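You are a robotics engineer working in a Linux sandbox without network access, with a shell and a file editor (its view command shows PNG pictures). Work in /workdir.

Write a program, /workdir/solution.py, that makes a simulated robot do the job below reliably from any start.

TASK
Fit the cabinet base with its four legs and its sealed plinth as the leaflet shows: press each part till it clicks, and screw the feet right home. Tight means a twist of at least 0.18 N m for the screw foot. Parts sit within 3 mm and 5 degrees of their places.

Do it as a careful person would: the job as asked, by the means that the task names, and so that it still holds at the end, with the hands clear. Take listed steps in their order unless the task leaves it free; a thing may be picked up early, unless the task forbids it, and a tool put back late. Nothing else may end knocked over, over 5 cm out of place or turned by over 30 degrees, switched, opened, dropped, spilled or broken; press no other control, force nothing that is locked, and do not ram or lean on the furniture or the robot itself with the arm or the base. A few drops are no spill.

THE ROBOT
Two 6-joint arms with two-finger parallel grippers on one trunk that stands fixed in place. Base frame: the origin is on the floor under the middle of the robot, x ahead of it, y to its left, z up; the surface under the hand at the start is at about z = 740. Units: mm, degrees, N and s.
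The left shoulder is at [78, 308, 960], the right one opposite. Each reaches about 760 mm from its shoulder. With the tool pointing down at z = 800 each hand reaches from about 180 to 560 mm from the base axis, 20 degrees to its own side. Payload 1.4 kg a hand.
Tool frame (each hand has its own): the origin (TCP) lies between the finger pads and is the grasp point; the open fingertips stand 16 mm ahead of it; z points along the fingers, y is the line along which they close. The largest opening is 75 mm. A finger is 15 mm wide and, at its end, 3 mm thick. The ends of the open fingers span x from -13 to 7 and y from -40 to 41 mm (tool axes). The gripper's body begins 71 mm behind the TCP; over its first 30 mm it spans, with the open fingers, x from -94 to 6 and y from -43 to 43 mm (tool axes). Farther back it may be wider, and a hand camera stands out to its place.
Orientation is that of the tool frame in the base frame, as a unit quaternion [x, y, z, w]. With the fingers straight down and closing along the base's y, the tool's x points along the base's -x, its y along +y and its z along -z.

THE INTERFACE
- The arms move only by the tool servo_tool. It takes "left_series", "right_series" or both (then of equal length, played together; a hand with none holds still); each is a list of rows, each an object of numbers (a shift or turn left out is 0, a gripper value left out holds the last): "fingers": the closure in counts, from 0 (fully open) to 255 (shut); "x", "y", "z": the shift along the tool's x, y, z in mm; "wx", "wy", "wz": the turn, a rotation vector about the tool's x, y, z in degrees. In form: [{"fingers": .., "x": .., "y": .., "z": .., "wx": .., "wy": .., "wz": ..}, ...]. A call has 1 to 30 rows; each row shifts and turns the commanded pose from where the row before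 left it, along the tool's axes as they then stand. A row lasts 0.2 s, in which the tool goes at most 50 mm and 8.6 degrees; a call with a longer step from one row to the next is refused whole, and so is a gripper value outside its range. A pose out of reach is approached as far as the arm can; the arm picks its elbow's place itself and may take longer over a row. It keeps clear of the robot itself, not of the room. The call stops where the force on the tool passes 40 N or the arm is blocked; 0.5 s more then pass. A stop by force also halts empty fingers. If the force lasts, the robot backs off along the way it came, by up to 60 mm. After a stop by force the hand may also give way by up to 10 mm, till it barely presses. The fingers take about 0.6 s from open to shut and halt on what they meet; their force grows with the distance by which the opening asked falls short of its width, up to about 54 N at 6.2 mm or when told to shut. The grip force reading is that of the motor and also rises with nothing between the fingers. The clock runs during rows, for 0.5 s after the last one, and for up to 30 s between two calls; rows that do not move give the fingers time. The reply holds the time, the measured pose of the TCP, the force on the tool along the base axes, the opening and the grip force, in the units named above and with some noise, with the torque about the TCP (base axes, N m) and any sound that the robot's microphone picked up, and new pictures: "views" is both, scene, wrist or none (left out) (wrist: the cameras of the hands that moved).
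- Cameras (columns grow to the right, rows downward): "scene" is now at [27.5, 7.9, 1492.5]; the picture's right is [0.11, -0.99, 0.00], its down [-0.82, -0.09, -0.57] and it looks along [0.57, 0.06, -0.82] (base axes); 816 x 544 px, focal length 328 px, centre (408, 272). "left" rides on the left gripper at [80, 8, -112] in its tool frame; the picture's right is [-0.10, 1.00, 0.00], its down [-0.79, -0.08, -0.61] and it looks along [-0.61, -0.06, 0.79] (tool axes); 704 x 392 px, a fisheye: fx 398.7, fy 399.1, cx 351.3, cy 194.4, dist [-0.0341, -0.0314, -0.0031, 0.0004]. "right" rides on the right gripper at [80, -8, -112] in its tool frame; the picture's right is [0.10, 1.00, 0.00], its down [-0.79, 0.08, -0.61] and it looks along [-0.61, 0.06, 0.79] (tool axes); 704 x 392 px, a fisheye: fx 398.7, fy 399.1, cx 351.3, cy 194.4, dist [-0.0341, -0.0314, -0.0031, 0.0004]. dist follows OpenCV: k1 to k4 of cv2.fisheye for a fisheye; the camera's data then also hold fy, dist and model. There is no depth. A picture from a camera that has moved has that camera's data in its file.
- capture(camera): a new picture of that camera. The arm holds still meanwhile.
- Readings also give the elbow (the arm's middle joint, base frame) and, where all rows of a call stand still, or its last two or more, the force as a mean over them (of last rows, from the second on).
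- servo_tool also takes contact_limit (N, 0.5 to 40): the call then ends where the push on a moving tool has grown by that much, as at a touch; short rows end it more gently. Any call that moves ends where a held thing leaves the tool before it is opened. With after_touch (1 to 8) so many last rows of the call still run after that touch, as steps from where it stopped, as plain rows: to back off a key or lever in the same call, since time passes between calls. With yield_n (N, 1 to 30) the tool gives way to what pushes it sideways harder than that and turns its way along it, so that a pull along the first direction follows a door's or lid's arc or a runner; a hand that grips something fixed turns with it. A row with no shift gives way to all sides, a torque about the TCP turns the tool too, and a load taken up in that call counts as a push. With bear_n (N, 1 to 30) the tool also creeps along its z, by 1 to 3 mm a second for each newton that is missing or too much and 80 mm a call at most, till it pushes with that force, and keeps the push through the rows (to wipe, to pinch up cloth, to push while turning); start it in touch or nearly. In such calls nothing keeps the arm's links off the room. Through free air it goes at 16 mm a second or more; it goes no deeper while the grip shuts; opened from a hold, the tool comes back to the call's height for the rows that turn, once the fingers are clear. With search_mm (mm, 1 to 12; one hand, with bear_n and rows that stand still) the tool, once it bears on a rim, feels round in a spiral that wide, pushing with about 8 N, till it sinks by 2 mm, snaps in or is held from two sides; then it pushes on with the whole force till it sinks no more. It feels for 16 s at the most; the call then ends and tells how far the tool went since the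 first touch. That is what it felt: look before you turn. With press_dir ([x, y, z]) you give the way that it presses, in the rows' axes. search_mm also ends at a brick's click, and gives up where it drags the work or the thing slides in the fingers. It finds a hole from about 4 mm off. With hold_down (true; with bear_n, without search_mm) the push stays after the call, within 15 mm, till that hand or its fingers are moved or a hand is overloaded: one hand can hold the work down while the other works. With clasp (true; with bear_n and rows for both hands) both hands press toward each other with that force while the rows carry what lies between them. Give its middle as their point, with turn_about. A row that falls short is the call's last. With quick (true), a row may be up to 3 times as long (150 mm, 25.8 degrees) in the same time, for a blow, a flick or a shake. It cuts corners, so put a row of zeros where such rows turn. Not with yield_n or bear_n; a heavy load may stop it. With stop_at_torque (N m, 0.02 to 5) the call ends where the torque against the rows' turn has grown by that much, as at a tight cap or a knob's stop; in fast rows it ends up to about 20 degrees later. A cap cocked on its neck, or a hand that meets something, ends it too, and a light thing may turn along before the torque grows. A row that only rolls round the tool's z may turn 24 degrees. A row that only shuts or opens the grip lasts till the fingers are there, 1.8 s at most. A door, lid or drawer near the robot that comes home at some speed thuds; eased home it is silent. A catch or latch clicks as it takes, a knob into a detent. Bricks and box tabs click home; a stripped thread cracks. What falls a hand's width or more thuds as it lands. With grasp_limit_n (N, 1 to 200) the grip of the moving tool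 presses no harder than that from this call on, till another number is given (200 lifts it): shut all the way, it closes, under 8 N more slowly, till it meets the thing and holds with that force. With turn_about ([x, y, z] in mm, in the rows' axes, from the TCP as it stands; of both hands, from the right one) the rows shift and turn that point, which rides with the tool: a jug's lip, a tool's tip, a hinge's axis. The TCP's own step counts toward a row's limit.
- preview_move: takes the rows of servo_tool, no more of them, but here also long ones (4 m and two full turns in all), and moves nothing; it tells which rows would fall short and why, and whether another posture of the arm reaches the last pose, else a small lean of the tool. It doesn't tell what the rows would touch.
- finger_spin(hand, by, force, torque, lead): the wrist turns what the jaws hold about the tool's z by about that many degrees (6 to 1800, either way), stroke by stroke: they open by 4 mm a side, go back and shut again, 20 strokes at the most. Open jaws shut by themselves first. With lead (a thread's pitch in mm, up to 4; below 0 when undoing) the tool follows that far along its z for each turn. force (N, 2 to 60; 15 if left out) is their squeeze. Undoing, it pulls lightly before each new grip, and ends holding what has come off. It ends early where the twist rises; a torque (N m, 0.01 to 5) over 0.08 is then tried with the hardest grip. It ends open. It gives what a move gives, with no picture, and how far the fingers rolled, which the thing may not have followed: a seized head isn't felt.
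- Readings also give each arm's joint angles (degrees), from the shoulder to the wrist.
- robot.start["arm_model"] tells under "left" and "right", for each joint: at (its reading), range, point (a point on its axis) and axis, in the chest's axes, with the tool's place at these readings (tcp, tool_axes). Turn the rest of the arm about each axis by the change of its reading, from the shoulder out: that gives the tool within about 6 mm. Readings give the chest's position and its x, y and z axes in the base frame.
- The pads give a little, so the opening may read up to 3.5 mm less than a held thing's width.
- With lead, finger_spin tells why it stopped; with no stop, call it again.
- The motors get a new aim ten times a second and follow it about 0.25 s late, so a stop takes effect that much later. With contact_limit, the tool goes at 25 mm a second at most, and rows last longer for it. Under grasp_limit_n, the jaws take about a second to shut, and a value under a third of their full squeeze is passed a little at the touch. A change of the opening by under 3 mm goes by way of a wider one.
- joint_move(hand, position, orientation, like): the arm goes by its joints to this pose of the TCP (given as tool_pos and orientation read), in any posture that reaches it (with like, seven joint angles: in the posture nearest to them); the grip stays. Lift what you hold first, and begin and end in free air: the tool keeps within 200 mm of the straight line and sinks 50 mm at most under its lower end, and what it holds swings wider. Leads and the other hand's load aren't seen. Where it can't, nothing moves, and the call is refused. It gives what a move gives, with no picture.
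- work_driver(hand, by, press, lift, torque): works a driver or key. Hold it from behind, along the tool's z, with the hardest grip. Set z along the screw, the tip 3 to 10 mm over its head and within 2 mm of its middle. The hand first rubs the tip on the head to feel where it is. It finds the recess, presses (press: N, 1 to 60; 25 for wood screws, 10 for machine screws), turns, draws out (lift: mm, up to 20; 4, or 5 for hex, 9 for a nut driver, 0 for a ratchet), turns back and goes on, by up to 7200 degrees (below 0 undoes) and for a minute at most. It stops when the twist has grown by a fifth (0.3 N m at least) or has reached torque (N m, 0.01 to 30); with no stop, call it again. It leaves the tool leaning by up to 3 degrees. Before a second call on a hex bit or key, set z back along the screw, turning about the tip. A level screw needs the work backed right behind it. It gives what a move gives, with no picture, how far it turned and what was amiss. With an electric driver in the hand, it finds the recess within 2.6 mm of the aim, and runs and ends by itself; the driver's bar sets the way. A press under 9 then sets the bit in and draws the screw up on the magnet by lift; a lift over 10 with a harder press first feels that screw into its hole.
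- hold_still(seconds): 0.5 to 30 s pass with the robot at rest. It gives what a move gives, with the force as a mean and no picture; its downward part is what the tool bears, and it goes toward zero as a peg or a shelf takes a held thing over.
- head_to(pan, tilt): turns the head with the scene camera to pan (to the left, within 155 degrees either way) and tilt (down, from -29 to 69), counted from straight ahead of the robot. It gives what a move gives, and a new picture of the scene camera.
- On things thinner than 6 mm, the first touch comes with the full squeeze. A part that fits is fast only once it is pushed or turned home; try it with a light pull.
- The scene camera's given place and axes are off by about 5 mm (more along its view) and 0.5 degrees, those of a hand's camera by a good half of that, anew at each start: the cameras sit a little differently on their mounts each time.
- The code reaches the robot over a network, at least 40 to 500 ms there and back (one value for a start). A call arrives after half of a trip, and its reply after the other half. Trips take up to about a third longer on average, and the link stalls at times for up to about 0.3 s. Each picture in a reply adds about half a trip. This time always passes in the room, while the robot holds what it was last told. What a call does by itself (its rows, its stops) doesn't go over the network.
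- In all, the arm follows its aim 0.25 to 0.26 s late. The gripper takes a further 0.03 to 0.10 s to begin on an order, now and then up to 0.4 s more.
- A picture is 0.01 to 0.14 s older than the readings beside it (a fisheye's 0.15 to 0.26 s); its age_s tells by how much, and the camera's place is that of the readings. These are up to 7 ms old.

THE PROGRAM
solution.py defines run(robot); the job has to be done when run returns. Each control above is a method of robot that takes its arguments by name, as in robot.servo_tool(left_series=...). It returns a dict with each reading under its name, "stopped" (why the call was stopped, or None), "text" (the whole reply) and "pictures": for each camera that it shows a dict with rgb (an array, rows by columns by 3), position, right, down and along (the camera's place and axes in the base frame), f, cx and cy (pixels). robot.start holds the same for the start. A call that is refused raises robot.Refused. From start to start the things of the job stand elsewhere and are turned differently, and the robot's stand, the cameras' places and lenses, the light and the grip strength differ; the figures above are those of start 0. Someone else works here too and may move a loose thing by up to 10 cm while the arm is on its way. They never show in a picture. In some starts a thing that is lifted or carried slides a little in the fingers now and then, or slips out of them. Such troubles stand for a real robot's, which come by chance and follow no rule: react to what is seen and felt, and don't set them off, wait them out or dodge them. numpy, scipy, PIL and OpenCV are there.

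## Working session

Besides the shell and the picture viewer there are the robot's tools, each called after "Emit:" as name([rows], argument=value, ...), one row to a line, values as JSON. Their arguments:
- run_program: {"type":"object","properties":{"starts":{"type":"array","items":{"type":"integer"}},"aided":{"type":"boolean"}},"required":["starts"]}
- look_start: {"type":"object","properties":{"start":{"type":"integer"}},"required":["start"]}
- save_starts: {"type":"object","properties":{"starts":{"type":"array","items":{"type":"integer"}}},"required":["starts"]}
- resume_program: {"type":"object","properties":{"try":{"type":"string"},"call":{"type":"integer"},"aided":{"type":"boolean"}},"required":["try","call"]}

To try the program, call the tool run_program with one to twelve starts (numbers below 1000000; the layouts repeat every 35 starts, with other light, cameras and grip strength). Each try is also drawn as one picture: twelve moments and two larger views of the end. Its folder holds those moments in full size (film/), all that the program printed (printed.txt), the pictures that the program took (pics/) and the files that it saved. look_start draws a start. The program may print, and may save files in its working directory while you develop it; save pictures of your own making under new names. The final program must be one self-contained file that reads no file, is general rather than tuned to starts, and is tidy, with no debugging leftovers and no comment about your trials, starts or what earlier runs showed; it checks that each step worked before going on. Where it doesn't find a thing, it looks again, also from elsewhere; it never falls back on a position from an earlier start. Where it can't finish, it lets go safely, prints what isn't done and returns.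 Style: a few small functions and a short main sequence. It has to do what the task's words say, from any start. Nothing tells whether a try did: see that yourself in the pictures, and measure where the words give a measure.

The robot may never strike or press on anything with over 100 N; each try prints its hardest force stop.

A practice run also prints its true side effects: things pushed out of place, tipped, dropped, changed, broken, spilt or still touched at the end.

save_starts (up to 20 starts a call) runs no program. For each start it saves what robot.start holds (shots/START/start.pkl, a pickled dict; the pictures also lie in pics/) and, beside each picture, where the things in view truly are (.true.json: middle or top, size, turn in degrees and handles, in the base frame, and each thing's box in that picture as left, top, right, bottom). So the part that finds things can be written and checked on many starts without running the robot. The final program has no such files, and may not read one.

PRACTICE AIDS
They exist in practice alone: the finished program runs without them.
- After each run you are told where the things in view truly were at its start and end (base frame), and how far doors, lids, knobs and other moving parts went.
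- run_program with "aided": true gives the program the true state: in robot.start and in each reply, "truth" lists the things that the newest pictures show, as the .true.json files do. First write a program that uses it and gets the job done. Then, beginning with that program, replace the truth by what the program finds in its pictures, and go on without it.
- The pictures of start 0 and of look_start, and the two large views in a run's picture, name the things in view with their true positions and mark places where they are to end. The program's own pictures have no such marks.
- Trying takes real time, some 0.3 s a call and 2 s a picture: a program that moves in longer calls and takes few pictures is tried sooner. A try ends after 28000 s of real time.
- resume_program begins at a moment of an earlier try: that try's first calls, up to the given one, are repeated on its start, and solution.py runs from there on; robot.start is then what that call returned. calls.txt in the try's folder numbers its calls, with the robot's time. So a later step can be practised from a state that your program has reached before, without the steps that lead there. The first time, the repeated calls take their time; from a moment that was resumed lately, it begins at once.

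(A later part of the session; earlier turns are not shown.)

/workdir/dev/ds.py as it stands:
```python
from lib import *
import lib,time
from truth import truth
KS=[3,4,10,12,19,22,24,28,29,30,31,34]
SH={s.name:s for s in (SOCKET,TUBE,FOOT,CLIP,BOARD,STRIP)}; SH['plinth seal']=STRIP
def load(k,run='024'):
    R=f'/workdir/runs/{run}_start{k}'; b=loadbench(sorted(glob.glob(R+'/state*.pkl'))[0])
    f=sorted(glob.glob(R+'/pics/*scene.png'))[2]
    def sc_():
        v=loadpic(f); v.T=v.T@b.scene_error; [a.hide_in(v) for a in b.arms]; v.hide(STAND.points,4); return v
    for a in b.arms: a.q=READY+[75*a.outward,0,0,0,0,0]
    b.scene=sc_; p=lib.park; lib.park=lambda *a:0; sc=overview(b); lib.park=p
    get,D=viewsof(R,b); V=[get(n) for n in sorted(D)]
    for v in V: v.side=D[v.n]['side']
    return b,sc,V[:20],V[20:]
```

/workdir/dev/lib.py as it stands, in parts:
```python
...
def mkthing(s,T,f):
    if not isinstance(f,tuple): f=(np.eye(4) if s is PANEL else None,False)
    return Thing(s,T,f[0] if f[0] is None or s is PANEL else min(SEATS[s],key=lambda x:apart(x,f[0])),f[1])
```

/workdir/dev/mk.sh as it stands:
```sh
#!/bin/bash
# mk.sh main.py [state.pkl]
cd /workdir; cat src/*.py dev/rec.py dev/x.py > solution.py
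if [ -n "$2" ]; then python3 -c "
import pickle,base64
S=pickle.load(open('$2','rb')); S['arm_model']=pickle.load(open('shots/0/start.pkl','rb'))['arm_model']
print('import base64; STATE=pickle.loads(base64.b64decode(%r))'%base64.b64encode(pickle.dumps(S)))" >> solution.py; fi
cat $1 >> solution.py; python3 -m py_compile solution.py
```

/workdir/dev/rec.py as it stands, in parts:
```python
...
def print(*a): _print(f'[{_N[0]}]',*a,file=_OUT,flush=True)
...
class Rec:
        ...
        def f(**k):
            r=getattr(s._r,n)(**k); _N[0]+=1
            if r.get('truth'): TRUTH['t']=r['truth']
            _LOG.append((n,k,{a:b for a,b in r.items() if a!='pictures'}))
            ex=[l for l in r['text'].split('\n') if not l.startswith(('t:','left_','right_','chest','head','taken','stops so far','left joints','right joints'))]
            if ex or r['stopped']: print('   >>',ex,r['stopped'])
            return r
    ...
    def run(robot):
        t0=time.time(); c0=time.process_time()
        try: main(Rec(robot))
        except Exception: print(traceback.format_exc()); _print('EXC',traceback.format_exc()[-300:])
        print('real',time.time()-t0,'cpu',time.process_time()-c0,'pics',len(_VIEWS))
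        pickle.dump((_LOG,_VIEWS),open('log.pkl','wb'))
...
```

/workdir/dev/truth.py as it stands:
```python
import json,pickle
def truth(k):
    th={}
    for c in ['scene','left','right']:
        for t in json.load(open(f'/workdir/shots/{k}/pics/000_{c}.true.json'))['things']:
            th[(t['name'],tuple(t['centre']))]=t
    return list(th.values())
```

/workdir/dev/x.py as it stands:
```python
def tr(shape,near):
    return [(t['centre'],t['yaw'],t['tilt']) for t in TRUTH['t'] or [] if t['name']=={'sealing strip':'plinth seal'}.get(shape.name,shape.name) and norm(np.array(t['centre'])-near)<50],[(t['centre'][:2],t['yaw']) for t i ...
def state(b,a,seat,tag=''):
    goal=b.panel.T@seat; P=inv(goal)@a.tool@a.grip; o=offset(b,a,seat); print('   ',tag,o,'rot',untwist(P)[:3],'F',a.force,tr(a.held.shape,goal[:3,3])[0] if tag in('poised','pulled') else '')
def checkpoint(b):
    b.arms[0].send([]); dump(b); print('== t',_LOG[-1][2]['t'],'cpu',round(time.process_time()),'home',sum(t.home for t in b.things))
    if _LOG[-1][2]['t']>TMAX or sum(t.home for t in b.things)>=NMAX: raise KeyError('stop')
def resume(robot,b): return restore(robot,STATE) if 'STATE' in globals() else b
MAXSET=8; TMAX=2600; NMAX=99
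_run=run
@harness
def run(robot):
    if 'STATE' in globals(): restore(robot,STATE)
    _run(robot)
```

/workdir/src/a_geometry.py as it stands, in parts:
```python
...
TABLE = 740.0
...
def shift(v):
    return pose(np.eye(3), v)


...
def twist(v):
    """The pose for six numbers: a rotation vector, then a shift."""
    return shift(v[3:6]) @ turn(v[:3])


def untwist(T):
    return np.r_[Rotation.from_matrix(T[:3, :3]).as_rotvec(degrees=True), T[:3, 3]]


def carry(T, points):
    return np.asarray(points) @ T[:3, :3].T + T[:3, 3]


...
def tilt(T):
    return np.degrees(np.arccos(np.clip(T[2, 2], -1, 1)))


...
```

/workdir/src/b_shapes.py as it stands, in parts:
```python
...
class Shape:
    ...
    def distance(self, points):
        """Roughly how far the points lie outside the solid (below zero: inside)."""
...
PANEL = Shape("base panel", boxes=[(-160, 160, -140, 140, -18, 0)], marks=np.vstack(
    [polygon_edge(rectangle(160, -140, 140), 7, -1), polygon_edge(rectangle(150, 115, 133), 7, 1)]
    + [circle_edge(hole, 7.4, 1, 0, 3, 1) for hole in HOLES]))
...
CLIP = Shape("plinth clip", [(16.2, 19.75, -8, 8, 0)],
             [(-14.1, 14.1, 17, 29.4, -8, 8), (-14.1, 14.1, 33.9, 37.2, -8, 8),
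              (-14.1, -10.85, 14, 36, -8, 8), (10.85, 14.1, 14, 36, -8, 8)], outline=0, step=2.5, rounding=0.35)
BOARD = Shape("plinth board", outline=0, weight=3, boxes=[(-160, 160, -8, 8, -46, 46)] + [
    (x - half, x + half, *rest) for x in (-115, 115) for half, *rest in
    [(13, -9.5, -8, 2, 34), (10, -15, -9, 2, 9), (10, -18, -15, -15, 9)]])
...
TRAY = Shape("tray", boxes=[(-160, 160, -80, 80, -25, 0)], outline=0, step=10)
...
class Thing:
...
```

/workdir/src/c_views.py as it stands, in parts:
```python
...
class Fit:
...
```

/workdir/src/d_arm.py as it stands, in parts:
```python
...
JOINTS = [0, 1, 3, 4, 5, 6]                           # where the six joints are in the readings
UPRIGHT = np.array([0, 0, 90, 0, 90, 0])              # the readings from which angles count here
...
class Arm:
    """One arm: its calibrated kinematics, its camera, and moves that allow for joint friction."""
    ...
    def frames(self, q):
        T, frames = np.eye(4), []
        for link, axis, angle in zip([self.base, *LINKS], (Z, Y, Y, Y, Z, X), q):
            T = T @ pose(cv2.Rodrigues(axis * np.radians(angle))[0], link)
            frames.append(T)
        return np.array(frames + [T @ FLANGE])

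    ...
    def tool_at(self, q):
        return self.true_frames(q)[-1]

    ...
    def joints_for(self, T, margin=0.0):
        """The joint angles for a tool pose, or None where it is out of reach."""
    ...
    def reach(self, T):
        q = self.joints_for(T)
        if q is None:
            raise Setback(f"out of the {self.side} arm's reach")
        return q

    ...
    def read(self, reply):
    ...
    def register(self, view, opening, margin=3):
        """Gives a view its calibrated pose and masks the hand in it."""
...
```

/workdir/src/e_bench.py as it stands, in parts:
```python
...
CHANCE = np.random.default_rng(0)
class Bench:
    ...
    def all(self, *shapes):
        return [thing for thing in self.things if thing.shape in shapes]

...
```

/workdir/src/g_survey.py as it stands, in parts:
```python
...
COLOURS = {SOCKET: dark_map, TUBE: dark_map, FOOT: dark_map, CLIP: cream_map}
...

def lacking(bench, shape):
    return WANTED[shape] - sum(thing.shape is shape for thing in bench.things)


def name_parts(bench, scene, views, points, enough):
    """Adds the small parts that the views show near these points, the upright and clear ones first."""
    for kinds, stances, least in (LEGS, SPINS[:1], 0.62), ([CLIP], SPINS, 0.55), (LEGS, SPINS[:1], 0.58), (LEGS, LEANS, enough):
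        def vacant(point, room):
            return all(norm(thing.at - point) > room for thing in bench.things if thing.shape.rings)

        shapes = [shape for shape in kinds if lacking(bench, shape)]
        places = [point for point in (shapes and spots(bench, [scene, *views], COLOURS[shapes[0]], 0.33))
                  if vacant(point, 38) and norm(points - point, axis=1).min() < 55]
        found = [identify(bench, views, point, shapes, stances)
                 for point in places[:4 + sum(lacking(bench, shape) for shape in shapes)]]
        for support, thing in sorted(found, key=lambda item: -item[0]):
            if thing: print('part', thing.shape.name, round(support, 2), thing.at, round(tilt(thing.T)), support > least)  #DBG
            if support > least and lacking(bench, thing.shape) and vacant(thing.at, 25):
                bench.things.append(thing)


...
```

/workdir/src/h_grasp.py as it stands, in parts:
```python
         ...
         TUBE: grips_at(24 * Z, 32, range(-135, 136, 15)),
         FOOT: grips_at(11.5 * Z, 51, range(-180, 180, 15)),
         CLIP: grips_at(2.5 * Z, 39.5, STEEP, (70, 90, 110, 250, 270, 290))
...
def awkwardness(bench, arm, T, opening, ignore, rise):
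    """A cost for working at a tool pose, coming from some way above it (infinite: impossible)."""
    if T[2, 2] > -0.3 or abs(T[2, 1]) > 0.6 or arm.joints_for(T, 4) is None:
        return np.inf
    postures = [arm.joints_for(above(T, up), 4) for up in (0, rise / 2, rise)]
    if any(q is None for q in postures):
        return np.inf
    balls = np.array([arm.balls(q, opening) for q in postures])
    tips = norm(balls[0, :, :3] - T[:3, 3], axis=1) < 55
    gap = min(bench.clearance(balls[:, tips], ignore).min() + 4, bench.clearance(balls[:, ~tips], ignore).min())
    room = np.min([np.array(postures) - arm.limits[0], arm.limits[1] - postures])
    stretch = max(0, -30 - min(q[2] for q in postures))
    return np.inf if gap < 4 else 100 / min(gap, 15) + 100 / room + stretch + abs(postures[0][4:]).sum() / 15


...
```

```bash
cd /workdir && cat > dev/ed.py <<'EOF'
def sub(p,*pairs):
    p='/workdir/src/'+[f for f in __import__('os').listdir('/workdir/src') if f.startswith(p)][0] if len(p)==1 else p
    s=open(p).read()
    for a,b in pairs:
        assert a in s,(p,a)
        s=s.replace(a,b)
    open(p,'w').write(s)
def fn(p,name,new):
    """replace a top-level function"""
    import re
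    p='/workdir/src/'+[f for f in __import__('os').listdir('/workdir/src') if f.startswith(p)][0]
    s=open(p).read(); a=s.index(f'\ndef {name}(')+1; m=re.search(r'\n\n\n',s[a:]); b=a+m.start()+1 if m else len(s)
    open(p,'w').write(s[:a]+new+s[b:] if new else s[:a]+s[b+2:])
EOF
cd dev; python3 - <<'EOF'
from ed import *
sub('g',('''                bench.things.append(thing)
''','''                bench.things.append(Thing(thing.shape, shift(sunk(bench, thing) * Z) @ thing.T))
'''),('''def lacking''','''def sunk(bench, thing):
    """How far a thing seems to lie in the table or, with what is too wide for the holes, in a tray."""
    points = thing.shape.points
    wide = carry(thing.T, points[norm(points[:, :2], axis=1) > 17])
    depths = [-TRAY.distance(carry(inv(tray.T), wide)).min() for tray in bench.all(TRAY) if tilt(thing.T) < 10]
    return max(0, TABLE - carry(thing.T, points)[:, 2].min() - 0.5, *(depth - tilt(thing.T) / 2.5 for depth in depths))


def lacking'''))
sub('h',('range(-180, 180, 15)','range(-180, 180, 10)'))
EOF
cat > dry.py <<'EOF'
from ds import *
import traceback
sh={s.name:s for s in list(globals().values()) if isinstance(s,Shape)}
k=int(sys.argv[1]); b,sc,C,V=load(k); b.things=[mkthing(sh[n],T,False) for n,T in pickle.load(open(f'/tmp/things{k}.pkl','rb'))]; b.panel=b.all(PANEL)[0]
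for t in b.all(*COLOURS): t.T=shift(sunk(b,t)*Z)@t.T
class R(FakeRobot):
    class Refused(Exception): pass
    n=0; rows=0
    def servo_tool(s,**kk):
        side='left' if 'left_series' in kk else 'right'; m=s.m[side]; a=b.arms[side=='right']; T=m.frames(m.q)[-1]; s.n+=1; s.rows+=len(kk[side+'_series'])
        for row in kk[side+'_series']:
            T=T@twist([row.get(c,0) for c in ('wx','wy','wz','x','y','z')])
            if 'fingers' in row: m.width=max(75*(1-row['fingers']/255),s.w if row['fingers']==255 else 0)
        q=m.joints_for(T); m.q=a.aim.copy() if q is None else q; j=np.zeros(7); q=m.q-a.lean; j[JOINTS]=q*m.signs+UPRIGHT
        st=[f.name for f in traceback.extract_stack()]
        return {side+'_joint angles':j,side+'_tool_pos':m.frames(q)[-1,:3,3],side+'_grip_width':m.width,side+'_force':[0,0,0],side+'_torque':[0,0,.9*('wind' in st and CHANCE.random()<.1)],'text':'snap'*('push' in st and a.held.shape not in(CLIP,BOARD)),'stopped':'x' if CHANCE.random()<.01 else None}
r=R(k); r.m={s:Arm(r,s) for s in('left','right')}; b.robot=r
for a in b.arms: a.robot=r; a.q=r.m[a.side].q.copy(); a.aim=a.q.copy()
def look(a): v=copy(V[1]); v.free=np.ones_like(v.free); v.q=a.q; return a.register(v,a.width)
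Arm.look=look; lib.fit=lambda v,s,T,*a,**k: Fit(T,.8,np.eye(6)); lib.likeliest=lambda v,s,T,*a,**k:[(-abs(untwist(inv(b.panel.T)@T)[2]),T)]
th=lib.take_hold
def take(b,a,t,g): r.w=g.width; th(b,a,t,g)
lib.take_hold=take; ALL=list(b.things)
def stock(b): b.things=list(ALL)
lib.take_stock=stock; lib.tr=lib.state=lib.checkpoint=lambda *a:0; lib.resume=lambda r,x:b; lib.MAXSET=12; lib.traceback=traceback
tt=lib.thread_takes; lib.thread_takes=lambda *a: tt(*a) or True
lib.print=lambda *a: str(a[0]).startswith((' ','pick','choose','plan','watch')) or print(*a)
run(r); print(r.n,'calls',r.rows*.2+r.n*.8,'s')
EOF
time python3 dry.py 24
```

```text
Setback: the right arm was x
7 ['run', 'work', 'fit_next', 'put_in', 'enter', 'hop', 'follow']
Setback: the leg socket is not where it was
7 ['run', 'work', 'fit_next', 'put_in', 'pick_up', 'take', 'take_hold']
Setback: the leg socket is not where it was
7 ['run', 'work', 'fit_next', 'put_in', 'pick_up', 'take', 'take_hold']
Setback: the leg socket is not where it was
7 ['run', 'work', 'fit_next', 'put_in', 'pick_up', 'take', 'take_hold']
Setback: the right arm was x
6 ['run', 'work', 'free_hands', 'let_go', 'withdraw', 'follow']
Setback: the leg socket is not where it was
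7 ['run', 'work', 'fit_next', 'put_in', 'pick_up', 'take', 'take_hold']
Setback: the leg socket is not where it was
7 ['run', 'work', 'fit_next', 'put_in', 'pick_up', 'take', 'take_hold']
Setback: the leg socket is not where it was
7 ['run', 'work', 'fit_next', 'put_in', 'pick_up', 'take', 'take_hold']
Setback: the leg socket is not where it was
7 ['run', 'work', 'fit_next', 'put_in', 'pick_up', 'take', 'take_hold']
Setback: the leg socket is not where it was
7 ['run', 'work', 'fit_next', 'put_in', 'pick_up', 'take', 'take_hold']
Setback: the leg socket is not where it was
7 ['run', 'work', 'fit_next', 'put_in', 'pick_up', 'take', 'take_hold']
Setback: the right arm was x
6 ['run', 'work', 'free_hands', 'let_go', 'withdraw', 'follow']
Not done: leg socket, leg tube, plinth clip, screw foot, plinth board, sealing strip
130 calls 281.6 s
real	1m3.782s
user	1m3.485s
sys	0m0.178s
```

```bash
cd /workdir/dev; sed -i "s/def take(b,a,t,g): r.w=g.width; th(b,a,t,g)/def take(b,a,t,g):\n    r.w=g.width\n    try: th(b,a,t,g)\n    except Setback: print(a.width,untwist(inv(t.T@g.T)@a.tool),a.aim-a.q,r.m[a.side].q-a.aim); raise/" dry.py; sed -i "s/lib.MAXSET=12/lib.MAXSET=int(sys.argv[2])/" dry.py; time python3 dry.py 24 3
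```

```text
Setback: the right arm was x
7 ['run', 'work', 'fit_next', 'put_in', 'enter', 'hop', 'follow']
57.94117647058824 [-0.69 -0.34 -0.24  1.73  3.78 -6.16] [-0.25  1.13  0.04 -0.58 -0.65 -0.35] [-0.03 -0.43  0.04  0.16  0.2  -0.07]
Setback: the leg socket is not where it was
7 ['run', 'work', 'fit_next', 'put_in', 'pick_up', 'take', 'take_hold']
57.94117647058824 [-0.69 -0.34 -0.25  1.74  3.79 -6.16] [-0.25  1.13  0.04 -0.58 -0.65 -0.36] [-0.03 -0.43  0.04  0.16  0.2  -0.06]
Setback: the leg socket is not where it was
7 ['run', 'work', 'fit_next', 'put_in', 'pick_up', 'take', 'take_hold']
Not done: leg socket, leg tube, plinth clip, screw foot, plinth board, sealing strip
45 calls 106.0 s
real	0m23.120s
user	0m22.486s
sys	0m0.102s
```

```bash
cd /workdir/dev; cat > /tmp/p.py <<'EOF'
s=open('dry.py').read()
s=s.replace("run(r);","""mv=Arm.move
def move(a,T,*x,**k):
    mv(a,T,*x,**k)
    if 'take' in [f.name for f in traceback.extract_stack()]: print('mv',untwist(inv(T)@a.tool)[3:],untwist(inv(T)@a.tool_at(a.reach(T)))[3:],r.m[a.side].q-a.aim,np.linalg.det(T))
Arm.move=move
run(r);""")
exec(s)
EOF
cp /tmp/p.py p.py; python3 p.py 24 2; rm p.py
```

```text
mv [-0.33 -0.96 -1.67] [0.06 0.06 0.02] [-0.07 -0.22  0.01  0.05 -0.08 -0.01] 0.9999999999960001
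Setback: the right arm was x
7 ['run', 'work', 'fit_next', 'put_in', 'enter', 'hop', 'follow']
mv [ 2.4   3.26 -6.02] [ 0.06 -0.08  0.06] [ 0.01 -0.47 -0.05  0.13  0.19  0.02] 0.9999999999959998
mv [ 1.55  3.92 -6.43] [ 0.06 -0.08  0.06] [-0.   -0.45 -0.02  0.15  0.19 -0.01] 0.9999999999959998
mv [ 1.65  3.83 -6.26] [ 0.06 -0.08  0.06] [-0.01 -0.43  0.01  0.15  0.2  -0.04] 0.9999999999959998
mv [ 1.73  3.78 -6.16] [ 0.06 -0.08  0.06] [-0.03 -0.43  0.04  0.16  0.2  -0.07] 0.9999999999959998
57.94117647058824 [-0.69 -0.34 -0.24  1.73  3.78 -6.16] [-0.25  1.13  0.04 -0.58 -0.65 -0.35] [-0.03 -0.43  0.04  0.16  0.2  -0.07]
Setback: the leg socket is not where it was
7 ['run', 'work', 'fit_next', 'put_in', 'pick_up', 'take', 'take_hold']
Not done: leg socket, leg tube, plinth clip, screw foot, plinth board, sealing strip
34 calls 82.4 s
```

```bash
cd /workdir/dev; sed -i "s/^for a in b.arms: a.robot=r;/for a in b.arms: r.m[a.side].errors[1]=-SAG; a.robot=r;/; s/CHANCE.random()<.01/CHANCE.random()<.006/" dry.py; (python3 dry.py 24 12 > /tmp/o1 2>&1 & python3 dry.py 31 12 >/tmp/o2 2>&1; wait); cat /tmp/o1 /tmp/o2
```

```text
Setback: the right arm was x
7 ['run', 'work', 'fit_next', 'put_in', 'enter', 'hop', 'follow']
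Setback: the leg tube does not go in
5 ['run', 'work', 'fit_next', 'put_in', 'enter']
Setback: a plinth clip is not quite home
3 ['run', 'work', 'fit_next']
Setback: a plinth clip is not quite home
3 ['run', 'work', 'fit_next']
Setback: a plinth clip is not quite home
3 ['run', 'work', 'fit_next']
Setback: a plinth clip is not quite home
3 ['run', 'work', 'fit_next']
Setback: a plinth clip is not quite home
3 ['run', 'work', 'fit_next']
Setback: a plinth clip is not quite home
3 ['run', 'work', 'fit_next']
Setback: a plinth clip is not quite home
3 ['run', 'work', 'fit_next']
Setback: a plinth clip is not quite home
3 ['run', 'work', 'fit_next']
Setback: a plinth clip is not quite home
3 ['run', 'work', 'fit_next']
Setback: a plinth clip is not quite home
3 ['run', 'work', 'fit_next']
Not done: plinth clip, screw foot, plinth board, sealing strip
415 calls 891.2 s
Setback: the right arm was x
7 ['run', 'work', 'fit_next', 'put_in', 'enter', 'move', 'follow']
Setback: the right arm was x
7 ['run', 'work', 'free_hands', 'put_aside', 'set_down', 'hop', 'follow']
Setback: the leg socket does not go in
5 ['run', 'work', 'fit_next', 'put_in', 'enter']
Setback: the leg socket does not go in
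5 ['run', 'work', 'fit_next', 'put_in', 'enter']
Setback: the leg tube does not go in
5 ['run', 'work', 'fit_next', 'put_in', 'enter']
Setback: the leg tube does not go in
5 ['run', 'work', 'fit_next', 'put_in', 'enter']
Setback: the leg tube does not go in
5 ['run', 'work', 'fit_next', 'put_in', 'enter']
Setback: the leg tube does not go in
5 ['run', 'work', 'fit_next', 'put_in', 'enter']
Setback: the leg tube does not go in
5 ['run', 'work', 'fit_next', 'put_in', 'enter']
Setback: the leg tube does not go in
5 ['run', 'work', 'fit_next', 'put_in', 'enter']
Setback: the right arm was x
7 ['run', 'work', 'fit_next', 'put_in', 'enter', 'hop', 'follow']
Setback: the leg tube does not go in
5 ['run', 'work', 'fit_next', 'put_in', 'enter']
Not done: leg tube, plinth clip, screw foot, plinth board, sealing strip
761 calls 1612.4 s
```

```bash
cd /workdir/dev; python3 - <<'EOF'
s=open('dry.py').read()
s=s.replace("run(r);","of=lib.offset; lib.offset=lambda *a: of(*a)*[.1,.1,1]; lib.best_fit=lambda f: list(f)[-1]\nrun(r);")
open('dry.py','w').write(s)
EOF
(python3 dry.py 24 12 > /tmp/o1 2>&1 & python3 dry.py 31 12 >/tmp/o2 2>&1; wait); cat /tmp/o1 /tmp/o2; cd ..; dev/mk.sh dev/m0.py
```

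```text
Setback: the right arm was x
7 ['run', 'work', 'fit_next', 'put_in', 'enter', 'hop', 'follow']
stroke right 232.5 165.00000000000003
stroke left 230.0 180.0
stroke left 230.0 180.0
Setback: a screw foot or its place cannot be reached
5 ['run', 'work', 'fit_next', 'put_in', 'choose']
Setback: a screw foot or its place cannot be reached
5 ['run', 'work', 'fit_next', 'put_in', 'choose']
Setback: a screw foot or its place cannot be reached
5 ['run', 'work', 'fit_next', 'put_in', 'choose']
Setback: a screw foot or its place cannot be reached
5 ['run', 'work', 'fit_next', 'put_in', 'choose']
Setback: a screw foot or its place cannot be reached
5 ['run', 'work', 'fit_next', 'put_in', 'choose']
Setback: a screw foot or its place cannot be reached
5 ['run', 'work', 'fit_next', 'put_in', 'choose']
Setback: a screw foot or its place cannot be reached
5 ['run', 'work', 'fit_next', 'put_in', 'choose']
Setback: a screw foot or its place cannot be reached
5 ['run', 'work', 'fit_next', 'put_in', 'choose']
Setback: a screw foot or its place cannot be reached
5 ['run', 'work', 'fit_next', 'put_in', 'choose']
Setback: a screw foot or its place cannot be reached
5 ['run', 'work', 'fit_next', 'put_in', 'choose']
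Setback: a screw foot or its place cannot be reached
5 ['run', 'work', 'fit_next', 'put_in', 'choose']
Not done: screw foot, plinth board, sealing strip
289 calls 639.4000000000001 s
Setback: the right arm was x
7 ['run', 'work', 'fit_next', 'put_in', 'enter', 'move', 'follow']
Setback: the right arm was x
7 ['run', 'work', 'free_hands', 'put_aside', 'set_down', 'hop', 'follow']
regrip 5 210 right 30 39.5 [390.61  29.76 766.  ] 0
stroke right 212.5 165.0
stroke left 230.0 180.0
stroke right 232.5 165.00000000000003
stroke left 240.0 180.0
regrip 14 191 right 20 16 [423.89   3.91 804.  ] 0
The legs and the plinth are fitted.
359 calls 857.5999999999999 s
```

```bash
cd /workdir; sed -i 's/grips_at(11.5 \* Z/grips_at(13 * Z/; s/ignore).min() + 4,/ignore).min() + 5,/' src/h_grasp.py src/j_screw.py; echo "TMAX=900; MAXSET=5" > dev/m0.py; dev/mk.sh dev/m0.py
```

```text
(no output)
```

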